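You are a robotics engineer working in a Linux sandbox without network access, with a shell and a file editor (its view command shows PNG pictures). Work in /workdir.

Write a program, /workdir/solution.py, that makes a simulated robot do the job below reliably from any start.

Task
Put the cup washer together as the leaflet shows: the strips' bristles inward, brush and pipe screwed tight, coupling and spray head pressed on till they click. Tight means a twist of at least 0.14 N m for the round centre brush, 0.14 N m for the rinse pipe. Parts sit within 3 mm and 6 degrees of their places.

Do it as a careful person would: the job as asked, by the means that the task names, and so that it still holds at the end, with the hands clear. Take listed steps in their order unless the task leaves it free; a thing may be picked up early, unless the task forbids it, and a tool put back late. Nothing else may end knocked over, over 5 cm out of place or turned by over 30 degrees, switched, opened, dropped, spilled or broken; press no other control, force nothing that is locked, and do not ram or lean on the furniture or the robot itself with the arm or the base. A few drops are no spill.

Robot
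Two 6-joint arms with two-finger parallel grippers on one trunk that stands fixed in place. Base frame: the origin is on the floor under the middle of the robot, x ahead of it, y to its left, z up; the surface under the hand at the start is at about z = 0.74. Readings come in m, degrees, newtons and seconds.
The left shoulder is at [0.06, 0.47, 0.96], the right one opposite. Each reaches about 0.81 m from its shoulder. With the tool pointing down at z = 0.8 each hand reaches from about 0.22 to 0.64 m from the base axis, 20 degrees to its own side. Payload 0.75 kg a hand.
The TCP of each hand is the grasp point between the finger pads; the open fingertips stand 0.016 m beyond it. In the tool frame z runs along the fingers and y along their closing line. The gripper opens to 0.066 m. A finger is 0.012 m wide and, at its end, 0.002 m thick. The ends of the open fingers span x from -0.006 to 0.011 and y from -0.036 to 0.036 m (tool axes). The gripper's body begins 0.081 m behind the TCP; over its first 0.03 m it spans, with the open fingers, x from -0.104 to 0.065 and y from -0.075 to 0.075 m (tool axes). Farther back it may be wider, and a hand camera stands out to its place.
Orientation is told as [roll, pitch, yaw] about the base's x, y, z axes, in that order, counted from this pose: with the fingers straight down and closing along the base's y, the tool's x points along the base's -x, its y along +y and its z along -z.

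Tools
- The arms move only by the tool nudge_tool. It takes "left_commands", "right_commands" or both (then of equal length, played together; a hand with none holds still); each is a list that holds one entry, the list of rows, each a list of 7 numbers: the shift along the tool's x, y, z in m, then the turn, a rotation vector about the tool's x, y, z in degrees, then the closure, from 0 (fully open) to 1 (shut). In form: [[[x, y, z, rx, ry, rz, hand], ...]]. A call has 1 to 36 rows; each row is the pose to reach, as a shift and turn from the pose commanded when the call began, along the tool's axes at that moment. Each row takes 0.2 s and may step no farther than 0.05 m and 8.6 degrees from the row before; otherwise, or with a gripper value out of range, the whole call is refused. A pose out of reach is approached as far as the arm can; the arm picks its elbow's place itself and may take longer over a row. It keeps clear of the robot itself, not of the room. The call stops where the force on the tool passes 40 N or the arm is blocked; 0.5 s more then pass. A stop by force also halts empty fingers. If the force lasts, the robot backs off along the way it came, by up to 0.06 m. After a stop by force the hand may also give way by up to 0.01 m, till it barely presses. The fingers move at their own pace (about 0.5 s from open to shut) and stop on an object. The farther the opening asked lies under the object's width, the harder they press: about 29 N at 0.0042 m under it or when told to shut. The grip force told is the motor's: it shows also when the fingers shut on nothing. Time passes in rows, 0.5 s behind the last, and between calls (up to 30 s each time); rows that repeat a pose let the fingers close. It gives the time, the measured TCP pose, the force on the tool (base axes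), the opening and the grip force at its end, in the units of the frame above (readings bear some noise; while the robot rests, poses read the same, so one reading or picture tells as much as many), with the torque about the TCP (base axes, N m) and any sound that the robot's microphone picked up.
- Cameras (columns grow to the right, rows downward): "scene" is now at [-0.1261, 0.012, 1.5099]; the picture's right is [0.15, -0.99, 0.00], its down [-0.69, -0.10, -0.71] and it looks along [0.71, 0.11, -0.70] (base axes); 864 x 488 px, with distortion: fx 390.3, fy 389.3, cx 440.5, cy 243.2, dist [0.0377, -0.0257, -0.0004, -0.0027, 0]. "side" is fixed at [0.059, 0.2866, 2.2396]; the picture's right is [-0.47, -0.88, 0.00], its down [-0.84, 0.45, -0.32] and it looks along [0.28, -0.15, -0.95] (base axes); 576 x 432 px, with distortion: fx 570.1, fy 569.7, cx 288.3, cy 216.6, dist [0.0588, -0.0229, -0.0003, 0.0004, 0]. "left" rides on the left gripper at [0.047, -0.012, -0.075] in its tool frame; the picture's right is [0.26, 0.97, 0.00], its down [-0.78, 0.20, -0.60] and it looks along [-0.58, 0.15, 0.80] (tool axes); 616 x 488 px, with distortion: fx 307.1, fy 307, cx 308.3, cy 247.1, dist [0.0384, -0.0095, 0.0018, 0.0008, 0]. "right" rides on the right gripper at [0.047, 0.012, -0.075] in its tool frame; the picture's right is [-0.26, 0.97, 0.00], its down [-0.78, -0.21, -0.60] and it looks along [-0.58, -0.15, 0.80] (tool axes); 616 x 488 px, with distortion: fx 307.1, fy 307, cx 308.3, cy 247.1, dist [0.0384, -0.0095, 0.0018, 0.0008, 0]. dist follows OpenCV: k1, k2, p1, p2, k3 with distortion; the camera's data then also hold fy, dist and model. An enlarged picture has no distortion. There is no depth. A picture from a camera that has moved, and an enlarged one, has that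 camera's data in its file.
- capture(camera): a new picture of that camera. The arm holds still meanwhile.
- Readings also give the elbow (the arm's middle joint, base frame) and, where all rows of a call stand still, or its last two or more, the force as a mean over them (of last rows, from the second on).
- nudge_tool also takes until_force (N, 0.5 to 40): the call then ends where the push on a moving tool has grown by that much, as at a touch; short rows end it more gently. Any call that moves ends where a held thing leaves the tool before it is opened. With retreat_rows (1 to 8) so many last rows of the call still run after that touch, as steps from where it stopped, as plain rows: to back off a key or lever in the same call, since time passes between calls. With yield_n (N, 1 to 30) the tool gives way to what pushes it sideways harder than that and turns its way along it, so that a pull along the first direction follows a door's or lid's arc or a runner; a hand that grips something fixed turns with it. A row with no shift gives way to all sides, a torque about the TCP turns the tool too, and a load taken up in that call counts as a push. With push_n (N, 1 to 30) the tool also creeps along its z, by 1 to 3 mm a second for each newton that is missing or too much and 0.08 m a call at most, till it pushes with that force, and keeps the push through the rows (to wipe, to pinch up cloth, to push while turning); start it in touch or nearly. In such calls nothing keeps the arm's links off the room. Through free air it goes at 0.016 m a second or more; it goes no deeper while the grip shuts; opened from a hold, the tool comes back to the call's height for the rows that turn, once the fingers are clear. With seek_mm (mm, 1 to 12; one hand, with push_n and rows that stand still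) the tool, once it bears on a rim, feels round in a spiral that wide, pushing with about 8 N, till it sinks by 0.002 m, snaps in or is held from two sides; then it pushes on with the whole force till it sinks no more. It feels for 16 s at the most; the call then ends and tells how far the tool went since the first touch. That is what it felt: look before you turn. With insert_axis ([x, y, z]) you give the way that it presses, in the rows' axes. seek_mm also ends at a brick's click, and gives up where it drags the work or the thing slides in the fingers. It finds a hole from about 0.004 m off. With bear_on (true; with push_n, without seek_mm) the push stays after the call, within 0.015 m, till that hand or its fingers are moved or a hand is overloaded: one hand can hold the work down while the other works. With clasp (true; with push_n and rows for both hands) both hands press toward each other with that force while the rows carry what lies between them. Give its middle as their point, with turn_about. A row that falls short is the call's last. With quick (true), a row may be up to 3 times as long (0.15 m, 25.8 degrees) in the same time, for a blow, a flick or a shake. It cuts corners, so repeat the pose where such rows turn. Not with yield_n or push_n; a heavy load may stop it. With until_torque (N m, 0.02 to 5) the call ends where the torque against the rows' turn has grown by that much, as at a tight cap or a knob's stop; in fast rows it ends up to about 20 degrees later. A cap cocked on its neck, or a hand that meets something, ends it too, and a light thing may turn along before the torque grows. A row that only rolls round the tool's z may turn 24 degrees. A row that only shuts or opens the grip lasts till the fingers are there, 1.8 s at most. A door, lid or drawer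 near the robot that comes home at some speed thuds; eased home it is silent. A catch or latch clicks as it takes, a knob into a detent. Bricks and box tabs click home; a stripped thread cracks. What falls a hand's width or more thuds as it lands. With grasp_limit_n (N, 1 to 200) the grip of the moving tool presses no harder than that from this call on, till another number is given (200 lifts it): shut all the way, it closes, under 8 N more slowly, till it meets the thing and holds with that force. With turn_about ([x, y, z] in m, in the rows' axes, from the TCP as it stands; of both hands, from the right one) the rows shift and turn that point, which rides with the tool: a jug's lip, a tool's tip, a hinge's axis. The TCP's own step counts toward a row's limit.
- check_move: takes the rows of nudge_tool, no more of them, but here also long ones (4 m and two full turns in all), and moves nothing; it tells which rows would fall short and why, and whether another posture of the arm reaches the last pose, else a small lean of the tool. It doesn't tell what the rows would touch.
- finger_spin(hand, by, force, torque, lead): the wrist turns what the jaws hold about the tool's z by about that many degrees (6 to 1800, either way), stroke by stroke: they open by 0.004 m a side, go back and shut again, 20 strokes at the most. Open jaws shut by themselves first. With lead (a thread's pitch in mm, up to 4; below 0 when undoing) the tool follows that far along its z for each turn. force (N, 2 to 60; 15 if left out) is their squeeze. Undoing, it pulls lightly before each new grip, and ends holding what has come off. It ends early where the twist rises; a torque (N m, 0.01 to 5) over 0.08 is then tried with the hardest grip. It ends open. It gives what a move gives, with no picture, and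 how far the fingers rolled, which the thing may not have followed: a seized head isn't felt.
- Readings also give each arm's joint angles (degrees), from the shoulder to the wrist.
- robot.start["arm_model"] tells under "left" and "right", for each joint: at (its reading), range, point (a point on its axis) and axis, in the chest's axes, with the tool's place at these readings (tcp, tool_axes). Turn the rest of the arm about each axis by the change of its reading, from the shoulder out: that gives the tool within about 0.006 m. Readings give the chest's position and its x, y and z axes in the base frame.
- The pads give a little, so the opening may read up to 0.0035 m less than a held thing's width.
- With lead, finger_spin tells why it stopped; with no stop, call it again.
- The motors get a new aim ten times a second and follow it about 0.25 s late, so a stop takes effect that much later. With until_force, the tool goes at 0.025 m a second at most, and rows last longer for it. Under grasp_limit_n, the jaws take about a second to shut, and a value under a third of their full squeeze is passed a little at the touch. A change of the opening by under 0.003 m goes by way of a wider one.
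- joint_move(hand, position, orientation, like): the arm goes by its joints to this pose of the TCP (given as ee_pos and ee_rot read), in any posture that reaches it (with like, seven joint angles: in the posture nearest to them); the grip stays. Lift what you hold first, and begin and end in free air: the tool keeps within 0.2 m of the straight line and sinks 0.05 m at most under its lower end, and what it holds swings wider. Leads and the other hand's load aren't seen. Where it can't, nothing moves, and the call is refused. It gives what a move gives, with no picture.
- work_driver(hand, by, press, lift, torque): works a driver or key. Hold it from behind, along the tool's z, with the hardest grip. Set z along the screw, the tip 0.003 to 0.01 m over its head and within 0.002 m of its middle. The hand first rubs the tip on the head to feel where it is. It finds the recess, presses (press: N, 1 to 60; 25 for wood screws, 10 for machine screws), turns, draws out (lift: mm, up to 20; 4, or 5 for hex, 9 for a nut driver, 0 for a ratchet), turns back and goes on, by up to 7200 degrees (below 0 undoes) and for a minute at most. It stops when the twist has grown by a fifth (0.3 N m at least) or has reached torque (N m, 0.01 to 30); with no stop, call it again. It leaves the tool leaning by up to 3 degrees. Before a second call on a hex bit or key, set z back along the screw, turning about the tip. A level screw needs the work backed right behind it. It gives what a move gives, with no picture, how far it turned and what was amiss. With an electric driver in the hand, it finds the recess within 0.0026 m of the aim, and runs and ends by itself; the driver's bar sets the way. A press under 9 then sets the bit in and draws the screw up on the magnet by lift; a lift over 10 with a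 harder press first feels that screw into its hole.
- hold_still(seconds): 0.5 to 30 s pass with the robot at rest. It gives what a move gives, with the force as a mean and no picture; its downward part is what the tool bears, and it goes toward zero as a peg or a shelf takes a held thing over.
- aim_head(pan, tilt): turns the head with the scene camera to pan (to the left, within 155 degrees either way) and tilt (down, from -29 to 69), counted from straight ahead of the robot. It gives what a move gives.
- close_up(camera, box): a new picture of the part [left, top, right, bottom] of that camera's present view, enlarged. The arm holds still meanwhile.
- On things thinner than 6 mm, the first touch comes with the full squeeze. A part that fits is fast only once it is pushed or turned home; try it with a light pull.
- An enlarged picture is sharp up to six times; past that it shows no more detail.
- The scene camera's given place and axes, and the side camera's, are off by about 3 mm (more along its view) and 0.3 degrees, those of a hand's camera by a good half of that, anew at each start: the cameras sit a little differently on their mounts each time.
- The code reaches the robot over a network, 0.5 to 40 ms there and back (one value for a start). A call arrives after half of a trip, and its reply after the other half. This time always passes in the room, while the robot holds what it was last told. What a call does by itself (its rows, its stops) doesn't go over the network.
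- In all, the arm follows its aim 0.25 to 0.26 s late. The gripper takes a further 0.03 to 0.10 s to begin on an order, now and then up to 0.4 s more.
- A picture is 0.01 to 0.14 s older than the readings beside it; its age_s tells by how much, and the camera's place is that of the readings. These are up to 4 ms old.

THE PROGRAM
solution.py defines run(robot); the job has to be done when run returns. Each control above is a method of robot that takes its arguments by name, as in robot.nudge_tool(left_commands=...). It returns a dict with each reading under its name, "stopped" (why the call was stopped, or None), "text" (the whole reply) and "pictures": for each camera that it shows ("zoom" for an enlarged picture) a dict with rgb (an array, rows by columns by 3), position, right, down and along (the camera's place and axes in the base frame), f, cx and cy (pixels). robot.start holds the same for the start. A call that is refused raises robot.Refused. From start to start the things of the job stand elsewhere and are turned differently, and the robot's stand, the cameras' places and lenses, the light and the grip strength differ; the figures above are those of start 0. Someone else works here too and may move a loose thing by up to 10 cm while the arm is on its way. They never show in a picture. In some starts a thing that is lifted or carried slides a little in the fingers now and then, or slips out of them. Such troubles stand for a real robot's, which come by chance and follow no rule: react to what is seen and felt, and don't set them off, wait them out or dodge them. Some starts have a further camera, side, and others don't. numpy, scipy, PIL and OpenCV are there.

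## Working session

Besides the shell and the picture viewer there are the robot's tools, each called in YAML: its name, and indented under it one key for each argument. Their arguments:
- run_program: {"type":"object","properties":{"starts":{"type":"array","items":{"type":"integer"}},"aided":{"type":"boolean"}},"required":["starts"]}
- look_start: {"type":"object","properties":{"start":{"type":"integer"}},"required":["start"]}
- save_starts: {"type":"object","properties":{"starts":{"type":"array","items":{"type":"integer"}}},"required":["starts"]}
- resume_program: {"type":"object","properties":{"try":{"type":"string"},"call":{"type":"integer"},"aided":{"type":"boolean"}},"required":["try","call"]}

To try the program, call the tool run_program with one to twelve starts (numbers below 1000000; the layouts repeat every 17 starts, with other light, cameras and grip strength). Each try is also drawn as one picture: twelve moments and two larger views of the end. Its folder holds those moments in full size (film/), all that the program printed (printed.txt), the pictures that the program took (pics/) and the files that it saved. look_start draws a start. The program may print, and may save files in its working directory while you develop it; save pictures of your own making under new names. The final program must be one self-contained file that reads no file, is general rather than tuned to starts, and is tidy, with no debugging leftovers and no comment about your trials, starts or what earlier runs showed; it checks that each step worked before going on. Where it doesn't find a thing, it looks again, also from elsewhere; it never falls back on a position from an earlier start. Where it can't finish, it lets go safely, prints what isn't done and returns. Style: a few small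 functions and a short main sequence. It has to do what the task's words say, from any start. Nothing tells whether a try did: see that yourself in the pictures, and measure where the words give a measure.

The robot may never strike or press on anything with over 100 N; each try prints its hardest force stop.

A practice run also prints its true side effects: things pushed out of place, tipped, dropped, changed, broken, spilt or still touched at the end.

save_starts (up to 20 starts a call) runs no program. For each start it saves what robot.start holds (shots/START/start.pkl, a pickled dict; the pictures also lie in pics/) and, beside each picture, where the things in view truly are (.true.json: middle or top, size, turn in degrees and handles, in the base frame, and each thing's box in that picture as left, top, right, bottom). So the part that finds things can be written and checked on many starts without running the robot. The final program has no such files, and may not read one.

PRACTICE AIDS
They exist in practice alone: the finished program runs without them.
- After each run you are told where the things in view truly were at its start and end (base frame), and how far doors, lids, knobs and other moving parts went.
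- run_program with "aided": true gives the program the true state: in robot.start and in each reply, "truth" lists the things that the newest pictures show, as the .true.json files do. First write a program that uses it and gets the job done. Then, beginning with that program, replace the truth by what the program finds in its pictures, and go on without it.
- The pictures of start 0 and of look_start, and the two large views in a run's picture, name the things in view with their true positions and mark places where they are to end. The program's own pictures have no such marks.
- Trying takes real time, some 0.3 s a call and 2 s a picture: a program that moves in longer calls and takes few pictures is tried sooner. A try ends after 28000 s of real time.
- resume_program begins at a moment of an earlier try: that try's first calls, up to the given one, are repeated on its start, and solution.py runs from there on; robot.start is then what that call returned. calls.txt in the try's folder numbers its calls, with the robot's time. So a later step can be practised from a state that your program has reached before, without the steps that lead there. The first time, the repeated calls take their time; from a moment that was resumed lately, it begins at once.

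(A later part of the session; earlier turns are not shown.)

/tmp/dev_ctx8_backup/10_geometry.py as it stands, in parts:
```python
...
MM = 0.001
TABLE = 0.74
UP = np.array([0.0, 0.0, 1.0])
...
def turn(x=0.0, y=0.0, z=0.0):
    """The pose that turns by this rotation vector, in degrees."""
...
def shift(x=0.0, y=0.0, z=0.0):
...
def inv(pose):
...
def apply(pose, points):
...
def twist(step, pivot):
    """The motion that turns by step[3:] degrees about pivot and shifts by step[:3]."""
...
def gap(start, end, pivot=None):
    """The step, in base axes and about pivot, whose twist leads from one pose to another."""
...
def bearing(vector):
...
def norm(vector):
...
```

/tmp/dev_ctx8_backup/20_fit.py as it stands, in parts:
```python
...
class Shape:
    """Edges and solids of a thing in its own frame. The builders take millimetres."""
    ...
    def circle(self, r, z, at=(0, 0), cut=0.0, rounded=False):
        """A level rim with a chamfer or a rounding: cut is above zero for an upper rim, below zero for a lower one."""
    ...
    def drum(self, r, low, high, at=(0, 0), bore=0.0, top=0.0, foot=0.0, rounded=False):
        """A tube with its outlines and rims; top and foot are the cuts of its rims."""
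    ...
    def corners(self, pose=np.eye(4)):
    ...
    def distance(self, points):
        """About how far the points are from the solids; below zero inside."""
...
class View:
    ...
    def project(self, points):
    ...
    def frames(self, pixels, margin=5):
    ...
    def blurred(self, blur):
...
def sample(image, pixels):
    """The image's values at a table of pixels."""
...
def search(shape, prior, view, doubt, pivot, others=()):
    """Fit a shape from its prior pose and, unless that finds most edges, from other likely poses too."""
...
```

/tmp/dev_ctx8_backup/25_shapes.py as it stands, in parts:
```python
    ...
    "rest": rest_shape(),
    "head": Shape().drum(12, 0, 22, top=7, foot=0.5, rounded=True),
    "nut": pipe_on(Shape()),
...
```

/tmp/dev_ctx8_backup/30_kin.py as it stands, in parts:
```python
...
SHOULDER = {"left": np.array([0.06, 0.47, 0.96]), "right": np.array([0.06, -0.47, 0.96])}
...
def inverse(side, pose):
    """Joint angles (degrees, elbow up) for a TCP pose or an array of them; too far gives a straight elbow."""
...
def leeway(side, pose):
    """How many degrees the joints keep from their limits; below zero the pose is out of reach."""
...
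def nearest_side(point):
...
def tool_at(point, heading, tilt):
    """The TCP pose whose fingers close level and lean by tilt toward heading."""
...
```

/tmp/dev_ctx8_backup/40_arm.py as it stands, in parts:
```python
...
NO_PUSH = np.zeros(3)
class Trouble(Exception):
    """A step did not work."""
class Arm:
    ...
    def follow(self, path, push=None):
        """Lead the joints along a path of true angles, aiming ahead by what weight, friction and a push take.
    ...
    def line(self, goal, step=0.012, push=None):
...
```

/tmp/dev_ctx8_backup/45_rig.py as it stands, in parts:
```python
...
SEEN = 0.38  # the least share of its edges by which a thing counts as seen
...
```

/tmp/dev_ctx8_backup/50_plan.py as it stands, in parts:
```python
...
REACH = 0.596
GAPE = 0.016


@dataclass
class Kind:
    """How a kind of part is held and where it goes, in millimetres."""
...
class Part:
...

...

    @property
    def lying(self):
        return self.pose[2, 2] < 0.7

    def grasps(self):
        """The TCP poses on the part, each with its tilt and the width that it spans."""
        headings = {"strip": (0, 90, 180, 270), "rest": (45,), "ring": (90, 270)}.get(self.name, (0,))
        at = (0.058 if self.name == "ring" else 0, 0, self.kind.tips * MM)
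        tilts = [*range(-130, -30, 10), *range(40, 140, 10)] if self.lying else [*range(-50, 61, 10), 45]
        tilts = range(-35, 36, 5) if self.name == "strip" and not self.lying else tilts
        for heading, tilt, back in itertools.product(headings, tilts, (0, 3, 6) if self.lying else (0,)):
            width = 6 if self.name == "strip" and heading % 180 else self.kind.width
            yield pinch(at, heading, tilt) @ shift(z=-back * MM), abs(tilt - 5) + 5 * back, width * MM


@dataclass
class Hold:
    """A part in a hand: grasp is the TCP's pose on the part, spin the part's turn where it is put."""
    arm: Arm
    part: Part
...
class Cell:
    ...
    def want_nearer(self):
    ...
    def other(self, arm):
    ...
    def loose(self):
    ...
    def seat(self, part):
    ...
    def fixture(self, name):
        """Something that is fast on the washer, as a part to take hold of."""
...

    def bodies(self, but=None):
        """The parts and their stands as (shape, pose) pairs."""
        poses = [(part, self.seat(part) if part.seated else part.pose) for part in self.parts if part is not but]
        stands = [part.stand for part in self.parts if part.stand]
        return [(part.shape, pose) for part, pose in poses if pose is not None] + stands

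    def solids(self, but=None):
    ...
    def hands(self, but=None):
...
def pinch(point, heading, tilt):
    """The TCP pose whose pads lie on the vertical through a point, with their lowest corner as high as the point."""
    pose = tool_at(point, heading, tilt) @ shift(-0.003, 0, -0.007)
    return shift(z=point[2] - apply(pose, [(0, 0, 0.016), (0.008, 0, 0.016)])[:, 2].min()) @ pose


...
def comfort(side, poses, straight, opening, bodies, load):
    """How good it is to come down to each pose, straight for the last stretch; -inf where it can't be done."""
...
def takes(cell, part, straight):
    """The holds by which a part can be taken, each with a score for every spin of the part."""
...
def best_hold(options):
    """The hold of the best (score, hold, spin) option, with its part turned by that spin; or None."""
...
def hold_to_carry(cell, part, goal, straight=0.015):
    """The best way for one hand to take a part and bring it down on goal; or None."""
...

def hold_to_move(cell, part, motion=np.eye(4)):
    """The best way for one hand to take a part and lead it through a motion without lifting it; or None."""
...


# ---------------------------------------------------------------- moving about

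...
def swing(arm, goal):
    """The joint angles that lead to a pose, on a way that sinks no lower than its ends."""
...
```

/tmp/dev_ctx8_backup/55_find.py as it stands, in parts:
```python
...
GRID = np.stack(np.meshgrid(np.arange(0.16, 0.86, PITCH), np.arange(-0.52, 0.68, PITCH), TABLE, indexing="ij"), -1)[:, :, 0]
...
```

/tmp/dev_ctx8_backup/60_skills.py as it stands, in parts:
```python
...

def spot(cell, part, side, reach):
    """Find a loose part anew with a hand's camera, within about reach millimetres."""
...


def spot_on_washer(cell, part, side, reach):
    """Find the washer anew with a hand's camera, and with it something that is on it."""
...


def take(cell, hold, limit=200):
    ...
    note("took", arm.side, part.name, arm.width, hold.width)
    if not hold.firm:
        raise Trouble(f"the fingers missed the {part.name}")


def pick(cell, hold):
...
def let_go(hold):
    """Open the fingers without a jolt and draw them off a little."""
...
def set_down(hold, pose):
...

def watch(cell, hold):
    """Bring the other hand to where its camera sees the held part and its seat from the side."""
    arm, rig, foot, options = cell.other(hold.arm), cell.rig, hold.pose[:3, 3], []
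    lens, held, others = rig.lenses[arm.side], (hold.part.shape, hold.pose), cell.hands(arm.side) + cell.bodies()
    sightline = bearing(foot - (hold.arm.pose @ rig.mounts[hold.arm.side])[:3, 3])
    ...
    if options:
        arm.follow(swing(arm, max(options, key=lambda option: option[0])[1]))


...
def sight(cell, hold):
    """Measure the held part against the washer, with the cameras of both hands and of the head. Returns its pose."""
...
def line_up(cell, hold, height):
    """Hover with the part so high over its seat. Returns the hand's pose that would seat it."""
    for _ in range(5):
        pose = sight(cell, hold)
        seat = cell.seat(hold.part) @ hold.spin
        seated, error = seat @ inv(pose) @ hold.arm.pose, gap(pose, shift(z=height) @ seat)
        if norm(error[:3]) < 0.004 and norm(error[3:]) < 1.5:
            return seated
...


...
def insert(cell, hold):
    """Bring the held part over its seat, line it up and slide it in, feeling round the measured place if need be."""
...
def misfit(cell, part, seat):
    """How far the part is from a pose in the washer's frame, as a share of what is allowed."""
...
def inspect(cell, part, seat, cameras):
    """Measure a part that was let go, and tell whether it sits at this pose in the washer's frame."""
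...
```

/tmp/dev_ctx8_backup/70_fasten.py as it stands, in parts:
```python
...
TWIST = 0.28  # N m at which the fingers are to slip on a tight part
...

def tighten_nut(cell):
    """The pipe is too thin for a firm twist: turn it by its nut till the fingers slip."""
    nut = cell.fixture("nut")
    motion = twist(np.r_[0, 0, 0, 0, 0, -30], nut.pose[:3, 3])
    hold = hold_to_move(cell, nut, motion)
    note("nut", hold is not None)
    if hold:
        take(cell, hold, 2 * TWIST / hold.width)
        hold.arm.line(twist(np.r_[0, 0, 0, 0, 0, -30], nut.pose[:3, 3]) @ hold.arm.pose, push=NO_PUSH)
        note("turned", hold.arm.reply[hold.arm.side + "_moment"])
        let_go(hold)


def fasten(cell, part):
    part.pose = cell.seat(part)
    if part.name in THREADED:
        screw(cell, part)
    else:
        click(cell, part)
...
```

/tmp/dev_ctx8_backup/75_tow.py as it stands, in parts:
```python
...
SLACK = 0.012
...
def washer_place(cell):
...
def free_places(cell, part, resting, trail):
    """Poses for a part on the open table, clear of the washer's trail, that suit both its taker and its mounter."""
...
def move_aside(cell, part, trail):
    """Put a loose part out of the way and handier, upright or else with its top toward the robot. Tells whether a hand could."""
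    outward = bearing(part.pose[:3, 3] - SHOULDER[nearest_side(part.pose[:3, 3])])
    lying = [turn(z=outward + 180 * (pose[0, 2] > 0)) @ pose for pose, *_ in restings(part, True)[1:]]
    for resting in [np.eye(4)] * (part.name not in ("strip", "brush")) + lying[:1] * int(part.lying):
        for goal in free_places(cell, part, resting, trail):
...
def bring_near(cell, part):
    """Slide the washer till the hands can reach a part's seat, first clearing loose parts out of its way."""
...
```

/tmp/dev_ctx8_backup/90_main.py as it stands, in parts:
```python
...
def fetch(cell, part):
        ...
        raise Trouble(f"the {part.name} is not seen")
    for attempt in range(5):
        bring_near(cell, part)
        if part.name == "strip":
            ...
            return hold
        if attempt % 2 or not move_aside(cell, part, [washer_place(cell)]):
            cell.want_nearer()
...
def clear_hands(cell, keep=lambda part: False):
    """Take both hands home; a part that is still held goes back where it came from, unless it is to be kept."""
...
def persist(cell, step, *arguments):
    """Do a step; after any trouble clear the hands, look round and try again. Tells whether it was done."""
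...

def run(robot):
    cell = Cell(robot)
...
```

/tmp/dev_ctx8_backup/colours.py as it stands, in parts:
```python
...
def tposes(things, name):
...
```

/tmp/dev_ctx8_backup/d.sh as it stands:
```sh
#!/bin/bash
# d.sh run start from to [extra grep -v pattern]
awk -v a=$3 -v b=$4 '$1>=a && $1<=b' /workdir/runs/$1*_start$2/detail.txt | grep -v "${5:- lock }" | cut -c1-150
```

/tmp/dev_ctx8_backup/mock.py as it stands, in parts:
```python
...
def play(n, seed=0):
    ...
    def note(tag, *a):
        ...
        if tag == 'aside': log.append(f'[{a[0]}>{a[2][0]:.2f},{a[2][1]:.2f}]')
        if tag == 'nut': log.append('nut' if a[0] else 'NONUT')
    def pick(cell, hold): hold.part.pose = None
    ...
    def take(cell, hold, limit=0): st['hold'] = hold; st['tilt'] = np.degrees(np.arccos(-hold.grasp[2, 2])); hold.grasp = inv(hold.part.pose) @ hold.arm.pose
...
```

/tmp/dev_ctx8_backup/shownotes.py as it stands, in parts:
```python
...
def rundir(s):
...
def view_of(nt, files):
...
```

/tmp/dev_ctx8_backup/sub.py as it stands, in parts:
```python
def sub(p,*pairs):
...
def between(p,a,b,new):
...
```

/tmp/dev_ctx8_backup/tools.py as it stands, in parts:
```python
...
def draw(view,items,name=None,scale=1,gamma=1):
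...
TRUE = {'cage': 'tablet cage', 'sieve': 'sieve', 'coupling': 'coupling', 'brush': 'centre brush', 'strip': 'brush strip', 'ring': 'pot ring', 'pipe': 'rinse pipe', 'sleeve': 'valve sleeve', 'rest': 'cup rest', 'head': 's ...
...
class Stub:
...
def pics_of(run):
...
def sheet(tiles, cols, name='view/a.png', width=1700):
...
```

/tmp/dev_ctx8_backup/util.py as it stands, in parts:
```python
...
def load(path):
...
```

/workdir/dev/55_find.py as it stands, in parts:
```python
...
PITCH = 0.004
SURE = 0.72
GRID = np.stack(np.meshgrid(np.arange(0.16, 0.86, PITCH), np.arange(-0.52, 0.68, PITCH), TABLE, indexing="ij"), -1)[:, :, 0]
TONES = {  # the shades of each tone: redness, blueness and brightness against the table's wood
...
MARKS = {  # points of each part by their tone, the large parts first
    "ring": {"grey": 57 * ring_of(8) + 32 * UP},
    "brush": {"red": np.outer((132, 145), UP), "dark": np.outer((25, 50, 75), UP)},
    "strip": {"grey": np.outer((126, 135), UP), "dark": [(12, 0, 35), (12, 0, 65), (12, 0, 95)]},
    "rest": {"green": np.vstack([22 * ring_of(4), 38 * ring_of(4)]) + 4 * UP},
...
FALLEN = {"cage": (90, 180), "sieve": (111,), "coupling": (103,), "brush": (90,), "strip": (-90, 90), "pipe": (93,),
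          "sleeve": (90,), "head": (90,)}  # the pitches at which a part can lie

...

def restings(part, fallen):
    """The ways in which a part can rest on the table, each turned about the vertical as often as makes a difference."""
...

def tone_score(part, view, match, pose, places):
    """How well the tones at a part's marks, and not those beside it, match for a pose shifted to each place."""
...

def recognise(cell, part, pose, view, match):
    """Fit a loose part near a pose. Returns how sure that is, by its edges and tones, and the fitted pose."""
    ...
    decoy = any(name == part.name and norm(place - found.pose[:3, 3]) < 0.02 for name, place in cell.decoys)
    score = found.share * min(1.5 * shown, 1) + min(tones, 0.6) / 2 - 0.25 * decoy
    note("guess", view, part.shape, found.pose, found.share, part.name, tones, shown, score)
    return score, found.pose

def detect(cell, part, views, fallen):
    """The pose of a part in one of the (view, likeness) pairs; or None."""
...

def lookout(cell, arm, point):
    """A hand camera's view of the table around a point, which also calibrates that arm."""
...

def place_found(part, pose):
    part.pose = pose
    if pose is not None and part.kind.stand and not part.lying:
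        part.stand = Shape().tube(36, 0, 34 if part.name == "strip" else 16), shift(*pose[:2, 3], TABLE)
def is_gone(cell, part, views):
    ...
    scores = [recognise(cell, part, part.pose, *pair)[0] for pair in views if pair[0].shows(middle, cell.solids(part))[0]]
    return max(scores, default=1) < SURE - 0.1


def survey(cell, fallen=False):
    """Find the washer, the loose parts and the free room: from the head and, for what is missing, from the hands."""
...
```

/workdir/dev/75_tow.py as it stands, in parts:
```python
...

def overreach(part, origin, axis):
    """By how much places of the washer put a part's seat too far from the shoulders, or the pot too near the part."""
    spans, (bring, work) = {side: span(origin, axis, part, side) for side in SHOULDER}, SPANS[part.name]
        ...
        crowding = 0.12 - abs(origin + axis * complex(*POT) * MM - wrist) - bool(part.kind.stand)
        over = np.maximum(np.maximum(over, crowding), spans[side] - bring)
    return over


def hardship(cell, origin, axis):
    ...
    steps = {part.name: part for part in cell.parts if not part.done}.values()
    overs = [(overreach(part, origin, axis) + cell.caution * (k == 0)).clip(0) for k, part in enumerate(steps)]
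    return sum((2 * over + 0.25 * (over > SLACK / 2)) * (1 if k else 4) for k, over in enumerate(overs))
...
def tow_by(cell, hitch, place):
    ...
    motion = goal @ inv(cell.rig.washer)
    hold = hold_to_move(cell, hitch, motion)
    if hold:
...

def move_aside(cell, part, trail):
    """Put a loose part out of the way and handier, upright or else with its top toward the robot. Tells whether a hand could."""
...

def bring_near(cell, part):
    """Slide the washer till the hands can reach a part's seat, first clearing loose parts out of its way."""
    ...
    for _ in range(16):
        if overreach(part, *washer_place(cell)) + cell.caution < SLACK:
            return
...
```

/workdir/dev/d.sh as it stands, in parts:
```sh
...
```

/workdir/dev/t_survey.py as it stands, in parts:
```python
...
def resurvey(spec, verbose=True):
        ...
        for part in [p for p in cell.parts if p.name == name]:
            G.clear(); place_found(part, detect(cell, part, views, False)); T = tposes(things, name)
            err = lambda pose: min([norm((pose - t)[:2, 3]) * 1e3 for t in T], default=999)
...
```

```bash
cd /workdir && export OMP_NUM_THREADS=1 OPENBLAS_NUM_THREADS=1 && python3 - <<'E'
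import sys; sys.path.insert(0,'dev')
from sub import *
# shapes
sub('25_shapes.py', '''"head": Shape().drum(12, 0, 22, top=7, foot=0.5, rounded=True),''', '''"head": Shape().drum(12, 0, 22, top=7, foot=0.5, rounded=True).circle(7.3, 0),''')
# grasps
between('50_plan.py', '    @property\n    def lying(self):', '@dataclass\nclass Hold:', '''    @property
    def fallen(self):
        return self.pose[2, 2] < 0.7

    def grasps(self):
        """The TCP poses on the part, each with its strain and the width that it spans."""
        headings = {"strip": (0, 90, 180, 270), "rest": (45,), "ring": (90, 270)}.get(self.name, (0,))
        at = np.array([0.058 if self.name == "ring" else 0, 0, self.kind.tips * MM])
        tilts = range(-35, 36, 5) if self.name == "strip" else [*range(-50, 61, 10), 45]
        for heading in headings:
            width = MM * (6 if self.name == "strip" and heading % 180 else self.kind.width)
            if self.fallen:
                for tilt, back in itertools.product([*range(-140, -30, 10), *range(40, 150, 10)], (0, 3, 6, 9)):
                    yield tool_at(at + 0.006 * UP, heading, tilt) @ shift(*-PAD - back * MM * UP), abs(tilt) / 2 + 5 * back, width
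            else:
                yield from ((pinch(at, heading, tilt), abs(tilt - 5), width) for tilt in tilts)


''')
sub('50_plan.py', 'GAPE = 0.016\n', 'GAPE = 0.016\nPAD = np.array([0.003, 0, 0.007])  # the middle between the pads, in the tool\'s frame\n',
 'tool_at(point, heading, tilt) @ shift(-0.003, 0, -0.007)', 'tool_at(point, heading, tilt) @ shift(*-PAD)')
between('50_plan.py', 'def hold_to_move(', '# ---------------------------------------------------------------- moving about', '''def hold_to_move(cell, part, motion=np.eye(4), staying=()):
    """The best way for one hand to take a part and lead it through a level motion, past the staying bodies; or None."""
    options = []
    for hold, scores in takes(cell, part, 0.02):
        side, starts = hold.arm.side, part.pose @ part.spins @ hold.grasp
        ends = comfort(side, motion @ starts, 0.02, hold.width + GAPE / 2, staying, 0.0)
        roll = np.abs(inverse(side, motion @ starts) - inverse(side, starts)).max(1)
        scores = np.where((leeway(side, motion @ starts) > 1) & (roll < 120), scores + ends, -np.inf)
        options.append((scores.max(), hold, part.spins[scores.argmax()]))
    return best_hold(options)


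''')
sub('50_plan.py', '''    def bodies(self, but=None):
        """The parts and their stands as (shape, pose) pairs."""
        poses = [(part, self.seat(part) if part.seated else part.pose) for part in self.parts if part is not but]
        stands = [part.stand for part in self.parts if part.stand]
        return [(part.shape, pose) for part, pose in poses if pose is not None] + stands
''', '''    def on_table(self, but=None):
        """The loose parts and the stands as (shape, pose) pairs."""
        stands = [part.stand for part in self.parts if part.stand]
        return [(part.shape, part.pose) for part in self.loose() if part is not but and part.pose is not None] + stands

    def bodies(self, but=None):
        return [(part.shape, self.seat(part)) for part in self.parts if part.seated and part is not but] + self.on_table(but)
''')
# finding
sub('55_find.py', 'SURE = 0.72\n', 'SURE, LIKELY = 0.85, 0.7  # scores of a recognised part\n',
'''"sleeve": (90,), "head": (90,)}''', '''"sleeve": (90,), "head": (90, 180)}''',
'''    score = found.share * min(1.5 * shown, 1) + min(tones, 0.6) / 2 - 0.25 * decoy
''', '''    score = found.share * min(1.5 * shown, 1) + min(tones, 0.6) / 2 - 0.3 * (decoy or is_embedded(cell, part, found.pose))
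''',
'''def recognise(cell''', '''def is_embedded(cell, part, pose):
    """Whether a small part at this pose, away from its seat, would have its core inside something else."""
    core = apply(pose, MM * np.outer((5, 10, 15), UP))
    inside = any(shape.distance(apply(inv(place), core)).min() < -0.003 for shape, place in cell.solids(part))
    return inside and not part.kind.stand and norm((pose - cell.seat(part))[:3, 3]) > 0.012


def recognise(cell''',
'''if pose is not None and part.kind.stand and not part.lying:''', '''if pose is not None and part.kind.stand and not part.fallen and norm((pose - cell.seat(part))[:2, 3]) > 0.015:''',
'''def place_found(part, pose):''', '''def place_found(cell, part, pose):''',
'''max(scores, default=1) < SURE - 0.1''', '''max(scores, default=1) < LIKELY - 0.05''')
between('55_find.py', 'def detect(', 'def lookout(', '''def detect(cell, part, views, fallen, least):
    """The pose of a part that scores at least so much in one of the (view, likeness) pairs; or None."""
    found, known = [], [(other.shape, other.pose) for other in cell.loose() if other.pose is not None]
    for view, match in views:
        taken = covered(view, known)
        match = {tone: np.where(taken, np.minimum(match[tone], 0.25), match[tone]) for tone in MARKS[part.name]}
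        poses = [pose for poses in restings(part, fallen) for pose in guesses(cell, part, view, match, poses)]
        found += [recognise(cell, part, pose, view, match) for pose in poses + [cell.seat(part)] * fallen]
    score, pose = max(found, key=lambda option: option[0] + 0.04 * (option[1][2, 2] > 0.7), default=(0, None))
    return pose if score > least else None


''')
between('55_find.py', 'def survey(', None, '''def find_missing(cell, parts, views, fallen, least):
    """Look in the views for those parts whose place is not known. Tells whether all are known now."""
    for part in parts:
        if part.pose is None:
            place_found(cell, part, detect(cell, part, views, fallen, least))
    return all(part.pose is not None for part in parts)


def survey(cell, fallen=False):
    """Find the washer, the loose parts and the free room: from the head and, for what is missing, from the hands."""
    find_washer(cell)
    held = [arm.hold.part for arm in cell.arms.values() if arm.hold]
    parts = [part for name in MARKS for part in cell.loose() if part.name == name and part not in held]
    tiles = [[(x, y, z) for x, z in ((0.22, TABLE), (0.75, TABLE + 0.18)) for y in ys] for ys in ((0, 0.6), (-0.46, 0.14))]
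    views = [(view, likeness(view)) for view in (cell.rig.look("scene", tile) for tile in tiles)]
    for part in parts:
        if part.pose is not None and is_gone(cell, part, views):
            part.pose = None
    if not find_missing(cell, parts, views, fallen, SURE):
        for view in lookouts(cell):
            views.append((view, likeness(view)))
            if find_missing(cell, parts, views[-1:], fallen, SURE):
                break
        find_missing(cell, parts, views, fallen, LIKELY)
    cell.room = measure_room(cell, views[:len(tiles)])
    cell.table |= cell.room > 0


''')
# skills
between('60_skills.py', 'def spot(', 'def spot_on_washer(', '''def forget(cell, part):
    """Give up the place at which a loose part was thought to be."""
    cell.decoys.append((part.name, part.pose[:3, 3]))
    part.pose = part.stand = None


def overturned(part):
    """The part's pose if it stood on its other end."""
    return part.pose @ twist(np.r_[0, 0, 0, 0, 180, 0], part.shape.corners().mean(0))


def spot(cell, part, side, reach):
    """Find a loose part anew with a hand's camera, within about reach millimetres."""
    view = cell.rig.look(side, around(part.shape, part.pose, reach * MM + 0.01), least=0.5)
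    poses = [part.pose] + [overturned(part)] * (180 in FALLEN.get(part.name, ()) and reach > 5)
    found, *others = [search(part.shape, pose, view, *loose_doubt(part, pose, reach), cell.solids(part)) for pose in poses]
    note("spot", view, part.shape, found.pose, found.share, gap(part.pose, found.pose), *[other.share for other in others])
    if others and others[0].share > max(found.share + 0.1, SEEN):
        part.pose = others[0].pose
        raise Trouble(f"the {part.name} is the other way up")
    if found.share < SEEN:
        forget(cell, part)
        raise Trouble(f"the {part.name} is not where it was seen")
    part.pose = found.pose
    if is_reversed(part, found.pose, view):
        part.pose = found.pose @ turn(z=180)
        raise Trouble(f"the {part.name} faces the other way")


''')
sub('60_skills.py', '''    if not hold.firm:
        raise Trouble(f"the fingers missed''', '''    if not hold.firm:
        if not (part.seated or part.done):
            forget(cell, part)
        raise Trouble(f"the fingers missed''',
'''def watch(cell, hold):
    """Bring the other hand to where its camera sees the held part and its seat from the side."""''',
'''def watch(cell, hold, rank):
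    """Bring the other hand to where its camera sees the held part and its seat from the side; rank 0 is the best place."""''',
'''        arm.follow(swing(arm, max(options, key=lambda option: option[0])[1]))''',
'''        arm.follow(swing(arm, sorted(options, key=lambda option: -option[0])[rank % len(options)][1]))''',
'''    for _ in range(5):
        pose = sight(cell, hold)''', '''    for leniency in (1, 1, 1.3, 1.7, 2):
        pose = sight(cell, hold)''',
'''norm(error[:3]) < 0.004 and norm(error[3:]) < 1.5:''', '''norm(error[:3] * (1, 1, 0.7)) < 0.004 * leniency and norm(error[3:]) < 1.5 * leniency:''',
'''    watch(cell, hold)
    for attempt in range(15):
        if attempt % 3 == 0:
''', '''    for attempt in range(12):
        if attempt % 3 == 0:
            watch(cell, hold, attempt)
''')
# towing
sub('75_tow.py', '''def overreach(part, origin, axis):
    """By how much places of the washer put a part's seat too far from the shoulders, or the pot too near the part."""''',
'''def overreach(part, origin, axis, caution):
    """By how much places of the washer put a part's seat too far from the shoulders, or the pot too near the part.

    With caution, a part is no longer to be handed over by way of the table.
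    """''',
'''spans[side] - bring)
    return over
''', '''spans[side] - (min(bring, 0.66) if caution else bring))
    return over + caution
''',
'''(overreach(part, origin, axis) + cell.caution * (k == 0)).clip(0)''', '''overreach(part, origin, axis, cell.caution * (k == 0)).clip(0)''',
'''overreach(part, *washer_place(cell)) + cell.caution < SLACK''', '''overreach(part, *washer_place(cell), cell.caution) < SLACK''',
'''hold_to_move(cell, hitch, motion)''', '''hold_to_move(cell, hitch, motion, cell.on_table())''')
between('75_tow.py', 'def move_aside(', 'def bring_near(', '''def handier_poses(part):
    """How to set a part down: upright if it can stand, else lying with its top toward the robot, or away from it."""
    if part.name not in ("strip", "brush"):
        yield np.eye(4)
    if part.fallen and part.name in FALLEN:
        outward, lying = bearing(part.pose[:3, 3] - SHOULDER[nearest_side(part.pose[:3, 3])]), restings(part, True)[1][0]
        for yaw in (180, 0):
            yield turn(z=outward + yaw - bearing(lying[:3, 2])) @ lying


def move_aside(cell, part, trail):
    """Put a loose part out of the way and handier. Tells whether a hand could."""
    for resting in handier_poses(part):
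        for goal in free_places(cell, part, resting, trail):
            if hold := hold_to_carry(cell, part, goal):
                note("aside", part.name, hold.arm.side, goal[:2, 3], goal[:3, 2])
                pick(cell, hold)
                set_down(hold, goal @ hold.spin)
                return True
    return False


''')
E
grep -n "lying" dev/[0-9]*.py | cut -c1-170; sed -i 's/place_found(part, /place_found(cell, part, /; s/detect(cell, part, views, False))/detect(cell, part, views, False, SURE))/' dev/mock.py dev/t_survey.py
```

```text
dev/55_find.py:100:    lying = [shift(z=-part.shape.corners(turn(y=pitch))[:, 2].min()) @ turn(y=pitch) for pitch in FALLEN.get(part.name, ())]
dev/55_find.py:101:    return [upright] + [[turn(z=yaw) @ pose for yaw in range(0, 360, 20)] for pose in lying if fallen]
dev/75_tow.py:189:    """How to set a part down: upright if it can stand, else lying with its top toward the robot, or away from it."""
dev/75_tow.py:193:        outward, lying = bearing(part.pose[:3, 3] - SHOULDER[nearest_side(part.pose[:3, 3])]), restings(part, True)[1][0]
dev/75_tow.py:195:            yield turn(z=outward + yaw - bearing(lying[:3, 2])) @ lying
```

```bash
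cd /workdir && export OMP_NUM_THREADS=1 OPENBLAS_NUM_THREADS=1 && python3 - <<'E'
import sys; sys.path.insert(0,'dev')
from sub import *
between('55_find.py', 'def restings(', 'def tone_score(', '''def grounded(part, pose):
    """The pose, turned like this one, in which the part touches the level of the origin."""
    pose = shift(*-pose[:3, 3]) @ pose
    return shift(z=-part.shape.corners(pose)[:, 2].min()) @ pose


def restings(part, fallen):
    """The ways in which a part can rest on the table, each turned about the vertical as often as makes a difference."""
    ways = [[turn(z=yaw) @ shift(z=part.kind.stand * MM) for yaw in range(0, 360 // part.kind.folds, 15)]]
    for pitch in FALLEN.get(part.name, ()) if fallen else ():
        ways.append([turn(z=yaw) @ grounded(part, turn(y=pitch)) for yaw in range(0, 1 if pitch == 180 else 360, 20)])
    return ways


''')
sub('75_tow.py', '''        outward, lying = bearing(part.pose[:3, 3] - SHOULDER[nearest_side(part.pose[:3, 3])]), restings(part, True)[1][0]
''', '''        outward = bearing(part.pose[:3, 3] - SHOULDER[nearest_side(part.pose[:3, 3])])
        lying = grounded(part, part.pose if part.pose[2, 2] > -0.7 else turn(y=90))
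''')
between('70_fasten.py', 'def tighten_nut(', 'def fasten(', '''def tighten_nut(cell):
    """The pipe is too thin for a firm twist: turn it by its nut till the fingers slip."""
    for angle in (30, 20, 12):
        nut = cell.fixture("nut")
        motion = twist(np.r_[0, 0, 0, 0, 0, -angle], nut.pose[:3, 3])
        if hold := hold_to_move(cell, nut, motion, cell.solids()):
            note("nut", angle)
            take(cell, hold, 2 * TWIST / hold.width)
            hold.arm.line(twist(np.r_[0, 0, 0, 0, 0, -angle], nut.pose[:3, 3]) @ hold.arm.pose, push=NO_PUSH)
            note("turned", hold.arm.reply[hold.arm.side + "_moment"])
            let_go(hold)
            return
    note("nut", 0)
    cell.want_nearer()
    raise Trouble("the pipe's nut is out of reach")


''')
sub('70_fasten.py', 'hold_to_move(cell, nut, motion, cell.solids())', 'hold_to_move(cell, nut, motion, cell.solids(pipe))', 'def tighten_nut(cell):', 'def tighten_nut(cell, pipe):', '        tighten_nut(cell)\n', '        tighten_nut(cell, part)\n')
sub('90_main.py', '''    for attempt in range(5):
        bring_near''', '''    for attempt in range(6):
        bring_near''', '''        if attempt % 2 or not move_aside(''', '''        if attempt % 2 > part.fallen or not move_aside(''')
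between('90_main.py', 'def run(robot):', None, '''def mount_all(cell):
    return all(persist(cell, mount, part) for part in cell.parts if not part.done)


def review(cell):
    """Look again at the parts that only lie in their seats; one that later steps have disturbed is to be done again."""
    for part in cell.parts:
        if part.name in ("cage", "sieve", "ring") and not inspect(cell, part, part.seat, ("scene",)):
            part.seated = part.done = part.pose is None or misfit(cell, part, part.seat) < 1.5


def run(robot):
    cell = Cell(robot)
    if persist(cell, set_up) and mount_all(cell) and persist(cell, review) and mount_all(cell):
        print("The cup washer is put together.")
        return
    try:
        clear_hands(cell)
    except (Trouble, robot.Refused) as trouble:
        print("The hands could not be cleared:", trouble)
    print("Not done:", ", ".join(part.name for part in cell.parts if not part.done))


''')
sub('mock.py', "log.append('nut' if a[0] else 'NONUT')", "log.append(f'nut{a[0]}')")
E
(python3 dev/mock.py 0 1 2 3 4 5 6 7 8 > /tmp/a.txt 2>&1 &  python3 dev/mock.py 9 10 11 12 13 14 15 16 > /tmp/b.txt 2>&1; wait); cat /tmp/a.txt /tmp/b.txt
```

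```text
0 13s pot 0.47,0.16 yaw -146: cagL20 sieL30 couL0 <socketL20 2cm -1d> <bossL10 10cm -1d> bruR50 <couplingL0 12cm 15d> <couplingL10 2cm 5d> <socketL10 10cm 11d> strL20 strL20 strL5 strL5 rinL0 pipR20 nut30 sleR30 resR20 heaL20
1 7s pot 0.38,0.06 yaw -101: cagR40 sieR0 couR10 <socketR10 10cm -20d> bruR30 <couplingR0 2cm 2d> strL15 strL30 strL25 strL35 rinL0 pipR0 nut30 sleR30 resR10 heaR10
2 37s pot 0.44,-0.04 yaw 128: [head>0.29,-0.14] [cage>0.28,0.16] [coupling>0.34,0.28] <bossL20 12cm 28d> cagL20 sieR30 couL0 <couplingL0 6cm 6d> bruR20 [ring>0.34,0.40] <bossL10 6cm -8d> <couplingL0 8cm -10d> strL5 strL15 strL5 strL20 rinL0 <couplingL0 10cm 12d> <bossL10 4cm 9d> pipR20 nut30 sleR30 resR45 heaR20
3 10s pot 0.43,0.10 yaw -116: cagR10 sieR10 <socketR20 8cm -13d> couR30 <socketR20 8cm -16d> bruR45 strL20 strL5 strL20 strL5 rinL0 pipR0 nut30 sleL40 resR10 heaR0
4 7s pot 0.41,0.08 yaw -104: cagR10 sieR20 couR10 <socketR20 10cm -15d> bruR40 strL5 strL10 strL5 strL20 rinL0 pipR0 nut30 sleR40 resR10 heaR30
5 14s pot 0.43,0.09 yaw -95: cagL40 sieR0 [coupling>0.28,-0.04] [head>0.28,0.03] <socketR20 8cm -10d> couR0 bruR45 strL10 strL20 strL10 strL10 rinL0 pipR10 nut20 sleR40 resR10 heaR10
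6 14s pot 0.41,0.09 yaw -102: cagR20 sieR10 [coupling>0.30,0.02] couR20 [sleeve>0.30,-0.28] [head>0.38,-0.29] <socketR20 10cm 2d> <socketR10 8cm 9d> <couplingR0 8cm 4d> bruR40 <couplingR0 2cm -3d> strL5 strL10 strL15 strL20 rinL0 pipR0 nut30 sleR30 resR10 heaR0
7 18s pot 0.47,0.16 yaw -151: cagR40 sieL0 couR0 <socketL20 6cm 5d> <socketL10 8cm 9d> bruR50 [ring>0.40,0.36] <couplingL10 10cm 18d> <couplingR0 4cm 10d> <socketL10 8cm -1d> strL5 strL5 strL20 strL25 rinL0 pipR20 nut30 sleR30 resR30 heaR30
8 10s pot 0.38,0.12 yaw -82: cagL30 [coupling>0.27,-0.15] [rest>0.39,-0.20] <socketL10 12cm 3d> sieL20 couR10 bruR45 strL10 strL5 strL5 strL5 rinL0 pipR0 nut12 sleR30 resR10 heaR10
9 7s pot 0.41,0.08 yaw -78: [rest>0.30,-0.20] <socketR20 4cm 7d> <socketR20 4cm -0d> cagL30 sieR20 couR40 bruR40 strL5 strL5 strL10 strL20 rinL0 pipR0 nut20 sleR30 resR10 heaR10
10 35s pot 0.47,0.06 yaw -92: [cage>0.39,0.03] cagL20 [sieve>0.39,0.03] sieL0 couL20 <socketL30 10cm 22d> <couplingR20 8cm 20d> <socketL30 12cm 21d> <socketR20 4cm 8d> <socketR20 2cm 3d> <couplingR10 12cm 5d> <couplingR10 2cm 5d> <socketR20 2cm 1d> bruR50 <bossR10 2cm -2d> <bossR20 2cm 3d> [ring>0.46,0.44] <socketR20 4cm -5d> strL10 strL10 strL5 strL20 rinL0 <bossR20 8cm -5d> pipR20 nut12 sleR45 resR10 heaR10
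11 13s pot 0.48,0.10 yaw -174: cagR60 sieL0 couL0 <bossL10 8cm -7d> <bossL10 6cm 12d> bruR50 <bossL10 4cm -3d> <socketL10 6cm -0d> strL5 strL20 strL10 strL15 rinL0 <socketL30 6cm 8d> pipR20 nut20 sleR30 resR20 heaR20
12 15s pot 0.42,0.10 yaw -110: cagL40 sieR30 couL10 [sleeve>0.47,0.24] <socketL20 12cm 15d> <bossL10 4cm -0d> bruR50 <couplingR0 10cm 22d> <couplingR0 12cm 30d> <socketL10 12cm 12d> <couplingR0 4cm 3d> strL20 strL10 strL10 strL15 rinL0 pipR0 nut30 sleL40 resR10 heaR10
13 21s pot 0.38,-0.11 yaw 104: [cage>0.27,-0.14] <bossL30 12cm 23d> cagL30 [sieve>0.28,0.02] sieL10 couR40 bruR20 <socketL30 8cm 12d> <bossL10 8cm 16d> strL20 strL5 strL10 strL5 rinL0 <couplingL0 12cm 6d> <bossL10 4cm 6d> pipR10 nut30 sleR30 resR10 heaR10
14 10s pot 0.42,0.09 yaw -113: cagR20 sieR0 [sleeve>0.29,-0.18] <bossR20 8cm -17d> couR30 bruR45 <socketR20 6cm -10d> strL20 strL10 strL10 strL20 rinL0 pipR0 nut30 sleR30 resR10 heaR0
15 14s pot 0.36,0.04 yaw -49: [cage>0.29,-0.15] [sieve>0.32,-0.23] [coupling>0.27,-0.05] <socketR30 10cm -22d> cagR10 sieR10 <bossR30 8cm -17d> <socketR10 4cm -9d> couR20 bruR30 strL15 strL20 strL20 strL25 rinL0 <socketR30 2cm 1d> pipR10 nut30 sleR40 resR10 heaR10
16 11s pot 0.34,0.15 yaw -94: cagL10 sieL10 <nippleL30 6cm -15d> couL30 <couplingL30 8cm 20d> <socketL20 12cm -10d> bruL45 strL5 strL5 strL5 strL5 rinL0 pipR0 nut30 sleR30 resR10 heaR0
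```

```bash
cd /workdir && export OMP_NUM_THREADS=1 OPENBLAS_NUM_THREADS=1 && cat dev/shownotes.py && dev/d.sh 021 113 215 262 | head -40
```

```text
# shownotes.py run cols n1 n2 ... : overlays of the fits noted for the pictures of those calls -> view/a.png
from tools import *
ALL = {**SHAPES, 'washer': WASHER, 'washer+': WASHER_WITH_PIPE}
def rundir(s):
    a, _, b = s.partition(':'); return sorted(glob.glob(f'/workdir/runs/{a}*' + (f'_start{b}' if b else '')))[0]
def view_of(nt, files):
    v = View(load(files[nt['n']])); v.pose = nt['cam']; v.name = nt['camera']
    if nt['hand'] is not None: v.hand = hand_shape(nt['width']), nt['hand']
    return v
if __name__ == '__main__':
    run = rundir(sys.argv[1]); cols = int(sys.argv[2]); L, files = pics_of(run); N = pickle.load(open(run + '/notes.pkl', 'rb')); tiles = []
    for arg in sys.argv[3:]:
        n = int(arg.rstrip('r')); nts = [x for x in N if x['n'] == n and x['tag'] != 'guess']
        if nts and not arg.endswith('r'):
            v = view_of(nts[0], files); im = draw(v, [(ALL[x['name']], v.pose @ inv(x['cam']) @ x['pose']) for x in nts])
        else: im = cv2.imread(files[n])
        im = cv2.resize(im, (int(im.shape[1] * 488 / im.shape[0]), 488))[:, :864]; cv2.putText(im, str(n), (5, 18), 0, 0.6, (0, 255, 255), 2); tiles.append(im)
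    sheet(tiles, cols)
215 t408 spot r head 0.83 [-1.5 -1.3 0.6 -0 0 -0]
217 t410 spot r head 0.79 [-0.1 0 0.1 -0 0 -0]
219 t413 took right head 0.0227 0.024
221 t418 STOPPED stopped in row 12 (right hand): the held thing left the tool; the commanded pose is now the measured one
221 t418 HEARD heard: thud
221 t418 PRINT Trouble: stopped in row 12 (right hand): the held thing left the tool; the commanded pose is now the measured one
231 t429 STEP brush
231 t429 plan 2.27 ['coupling', 'socket', 'coupling'] 11 []
239 t447 took right coupling 0.0265 0.028
240 t449 dragged [-3.9 2.6 0.1 -0 0.1 0.1] [3.98 -6.94 0] 0.0265
241 t451 dragged [-1.5 -3 0 -0.7 0.2 -0.1] [4.96 -7.59 0] 0.0267
242 t453 dragged [-3.8 2.5 0.1 -0.2 0.1 0.2] [5.34 -6.85 0] 0.0265
243 t455 dragged [2.6 -3.1 0.5 -0.3 -0.2 -0.3] [6.29 -7.47 0] 0.0265
244 t456 dragged [5.6 -4 0.4 -0.1 -0.3 -0.4] [5.64 -6.7 0] 0.0265
245 t458 dragged [4 -1.4 0.4 0 -0.4 -0.6] [4.23 -5.7 0] 0.0265
252 t470 towed [8.8 -4.8 0 0 0 -2.6]
252 t470 plan 2.09 ['socket', 'socket'] 5 []
259 t483 took left socket 0.0308 0.031
260 t485 dragged [6.8 2 0.1 0 -0.4 0.3] [-7.73 -2.07 0] 0.0308
261 t487 dragged [6.1 3.5 0.3 -0.1 -0.4 0.5] [-9.44 -2.56 0] 0.0308
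262 t489 dragged [3.6 1.6 0.5 0.1 -0 0.5] [-11 -3.43 0] 0.0308
```

```bash
cd /workdir && export OMP_NUM_THREADS=1 OPENBLAS_NUM_THREADS=1 && cat > dev/t_redetect.py <<'E'
# t_redetect.py RUN:START call name : re-run detect(fallen) for one part on the survey pictures from that call on
from shownotes import *
import tools
def redetect(spec, n0, name, count=2):
    run = rundir(spec); L, files = pics_of(run); N = pickle.load(open(run + '/notes.pkl', 'rb'))
    ns = sorted({x['n'] for x in N if x['tag'] == 'guess' and x['n'] >= n0})[:count]; start = int(run.split('start')[-1])
    cell = Cell(Stub(start % 17)); cell.rig.state = L[ns[0]][2]['rig']; cell.table[:] = True
    views = [(v, likeness(v)) for v in (view_of([x for x in N if x['n'] == n][0], files) for n in ns)]
    G = []; tools.note = lambda tag, *a: G.append(a); part = [p for p in cell.parts if p.name == name][0]
    things = {t['name']: t for l in L[ns[0]:ns[-1] + 1] for t in l[2].get('truth') or []}
    print([(t['centre'], t.get('size')) for k, t in things.items() if TRUE[name] in k])
    t0 = time.time(); pose = detect(cell, part, views, True, 0.3); print(ns, f'{time.time() - t0:.0f}s'); G.sort(key=lambda g: -g[-1]); tiles = []
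    for g in G[:6]:
        print('  ', (g[2][:3, 3] * 1e3).round(), g[2][:3, 2].round(2), 'share %.2f tone %.2f score %.2f' % (g[3], g[5], g[-1]))
        im = draw(g[0], [(g[1], g[2])], scale=3); c = (3 * g[0].project(part.shape.corners(g[2]).mean(0))).astype(int); tiles.append(np.pad(im, ((200, 200), (200, 200), (0, 0)))[c[1] + 60:c[1] + 340, c[0] + 60:c[0] + 340])
    sheet(tiles, 6)
if __name__ == '__main__': redetect(sys.argv[1], int(sys.argv[2]), sys.argv[3], *map(int, sys.argv[4:]))
E
python3 dev/t_redetect.py 021:113 222 head
```

```text
[([0.445, -0.122, 0.751], [0.024, 0.024, 0.022])]
[230, 231] 2s
   [ 366. -509.  750.] [-0.45  0.89  0.01] share 0.66 tone 0.81 score 0.96
   [ 444. -122.  760.] [-0.02 -0.   -1.  ] share 0.84 tone 0.23 score 0.96
   [ 444. -121.  760.] [-0.02  0.01 -1.  ] share 0.84 tone 0.19 score 0.94
   [ 365. -503.  740.] [-0.  0.  1.] share 0.57 tone 0.76 score 0.87
   [ 451. -122.  749.] [-0.96  0.28 -0.01] share 0.76 tone 0.20 score 0.86
   [ 386. -496.  750.] [-0.76  0.65  0.  ] share 0.54 tone 0.76 score 0.84
```

View /workdir/view/a.png

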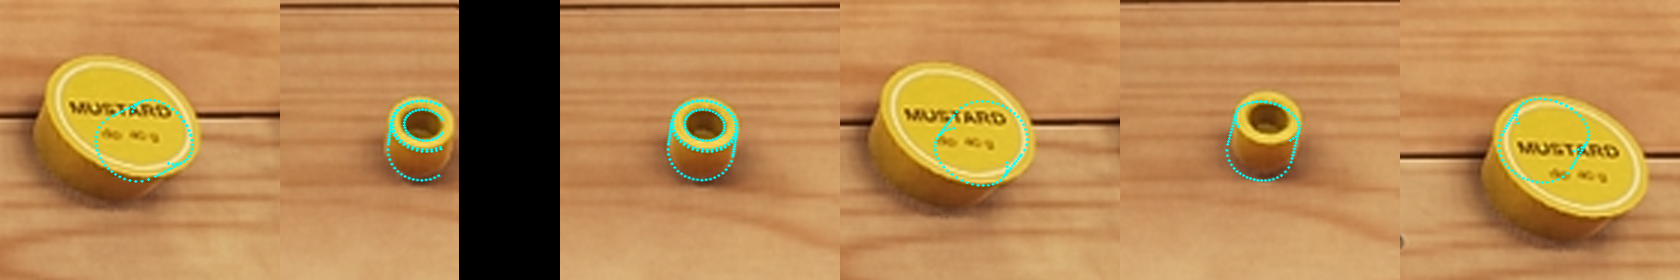

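```bash
cd /workdir && export OMP_NUM_THREADS=1 OPENBLAS_NUM_THREADS=1 && cat runs/02*/detail.txt | awk '$3=="spot"{print $5, $6}' | sort -k1,1 -k2,2n | awk '{a[$1]=a[$1]" "$2; n[$1]++} END{for(k in a) print k, n[k], substr(a[k],1,75)}'; python3 - <<'E'
import sys; sys.path.insert(0,'dev')
from shownotes import *
for st in (102,104,107,108,109,110,112,113,114,115,117,118):
    run = rundir(f'021:{st}'); L, files = pics_of(run); N = pickle.load(open(run + '/notes.pkl', 'rb'))
    ns = sorted({x['n'] for x in N if x['tag'] == 'guess'})[:2]
    things = {(t['name'], tuple(t['centre'])): t for l in L[:ns[1] + 1] for t in l[2].get('truth') or []}.values()
    T = tposes(things, 'head')[0]
    g = max([x for x in N if x['tag']=='guess' and x['name']=='head' and x['n'] in ns and norm((x['pose']-T)[:2,3])<0.01], key=lambda x:x['share'])
    view = view_of(g, files)
    pixels = view.project(GRID[35:135:2, 40:245:2]); colours = sample(view.blurred(0.7), pixels)[view.frames(pixels)] + 12
    warmth = colours[:, 0] / colours[:, 2]; wood = np.median(colours[warmth >= np.percentile(warmth, 30)], 0)
    c = np.log((sample(view.blurred(0.7), view.project(apply(g['pose'], MM*np.outer((-4,2,10,18),UP)))[None])[0]+12)/wood)
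    print(st, *[np.round([r-g_, b-g_, g_],2) for r,g_,b in c], wood.round())
E
```

```text
sieve 34  0.73 0.74 0.74 0.75 0.75 0.76 0.76 0.76 0.77 0.77 0.78 0.78 0.78 0.80 0.80
strip 89  0.49 0.66 0.69 0.70 0.71 0.71 0.71 0.74 0.74 0.76 0.76 0.76 0.77 0.78 0.78
pipe 45  0.20 0.22 0.26 0.28 0.46 0.77 0.81 0.81 0.81 0.81 0.81 0.82 0.82 0.83 0.83
rest 21  0.21 0.61 0.65 0.67 0.68 0.69 0.69 0.69 0.70 0.71 0.71 0.71 0.72 0.73 0.73
ring 28  0.80 0.81 0.83 0.84 0.86 0.87 0.88 0.88 0.88 0.88 0.89 0.89 0.90 0.90 0.90
coupling 41  0.40 0.44 0.45 0.46 0.46 0.68 0.68 0.68 0.68 0.69 0.69 0.70 0.70 0.70 0.71
cage 35  0.18 0.61 0.62 0.62 0.63 0.63 0.64 0.64 0.64 0.65 0.65 0.65 0.66 0.67 0.67
brush 45  0.51 0.51 0.53 0.54 0.54 0.54 0.54 0.55 0.55 0.56 0.56 0.56 0.56 0.57 0.57
head 40  0.36 0.38 0.39 0.41 0.73 0.74 0.75 0.76 0.77 0.78 0.79 0.79 0.79 0.80 0.80
sleeve 26  0.62 0.63 0.64 0.64 0.64 0.65 0.67 0.67 0.68 0.68 0.68 0.69 0.70 0.70 0.72
102 [ 0.02 -0.97 -0.07] [-0.08 -0.93  0.14] [-0.18 -0.1   0.37] [-0.19 -0.11  0.37] [202. 154. 107.]
104 [ 0.08 -0.76 -0.2 ] [ 0.02 -0.95 -0.02] [-0.16 -0.47  0.37] [-0.21 -0.44  0.39] [200. 149. 105.]
107 [ 0.09 -0.78 -0.27] [ 0.02 -0.87 -0.11] [-0.15 -0.37  0.33] [-0.17 -0.28  0.37] [185. 148. 108.]
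108 [ 0.05 -0.8  -0.1 ] [-0.02 -0.98  0.04] [-0.16 -0.54  0.34] [-0.18 -0.59  0.35] [182. 138. 100.]
109 [ 0.1  -0.8  -0.34] [ 0.05 -0.91 -0.15] [-0.1  -0.74  0.17] [-0.15 -0.78  0.23] [210. 156. 113.]
110 [ 0.03 -0.94 -0.16] [-0.07 -0.96  0.09] [-0.17 -0.12  0.32] [-0.16 -0.21  0.33] [206. 161. 121.]
112 [ 0.09 -0.69 -0.42] [ 0.03 -0.85 -0.19] [-0.07 -0.87  0.11] [-0.13 -0.83  0.2 ] [191. 140. 101.]
113 [ 0.08 -0.76 -0.28] [ 0.02 -0.96 -0.13] [-0.13 -0.65  0.21] [-0.17 -0.64  0.25] [209. 152. 101.]
114 [ 0.06 -0.73 -0.25] [ 0.02 -0.88 -0.14] [-0.09 -0.75  0.16] [-0.13 -0.86  0.2 ] [190. 135.  88.]
115 [ 0.02 -0.91 -0.1 ] [-0.07 -1.01  0.12] [-0.18 -0.37  0.38] [-0.18 -0.48  0.38] [196. 151. 108.]
117 [ 0.05 -0.82 -0.24] [-0.01 -0.98 -0.03] [-0.14 -0.55  0.29] [-0.16 -0.64  0.29] [182. 142. 104.]
118 [-0.03 -0.98  0.15] [-0.1  -0.98  0.32] [-0.18 -0.38  0.49] [-0.18 -0.72  0.47] [162. 128.  92.]
```

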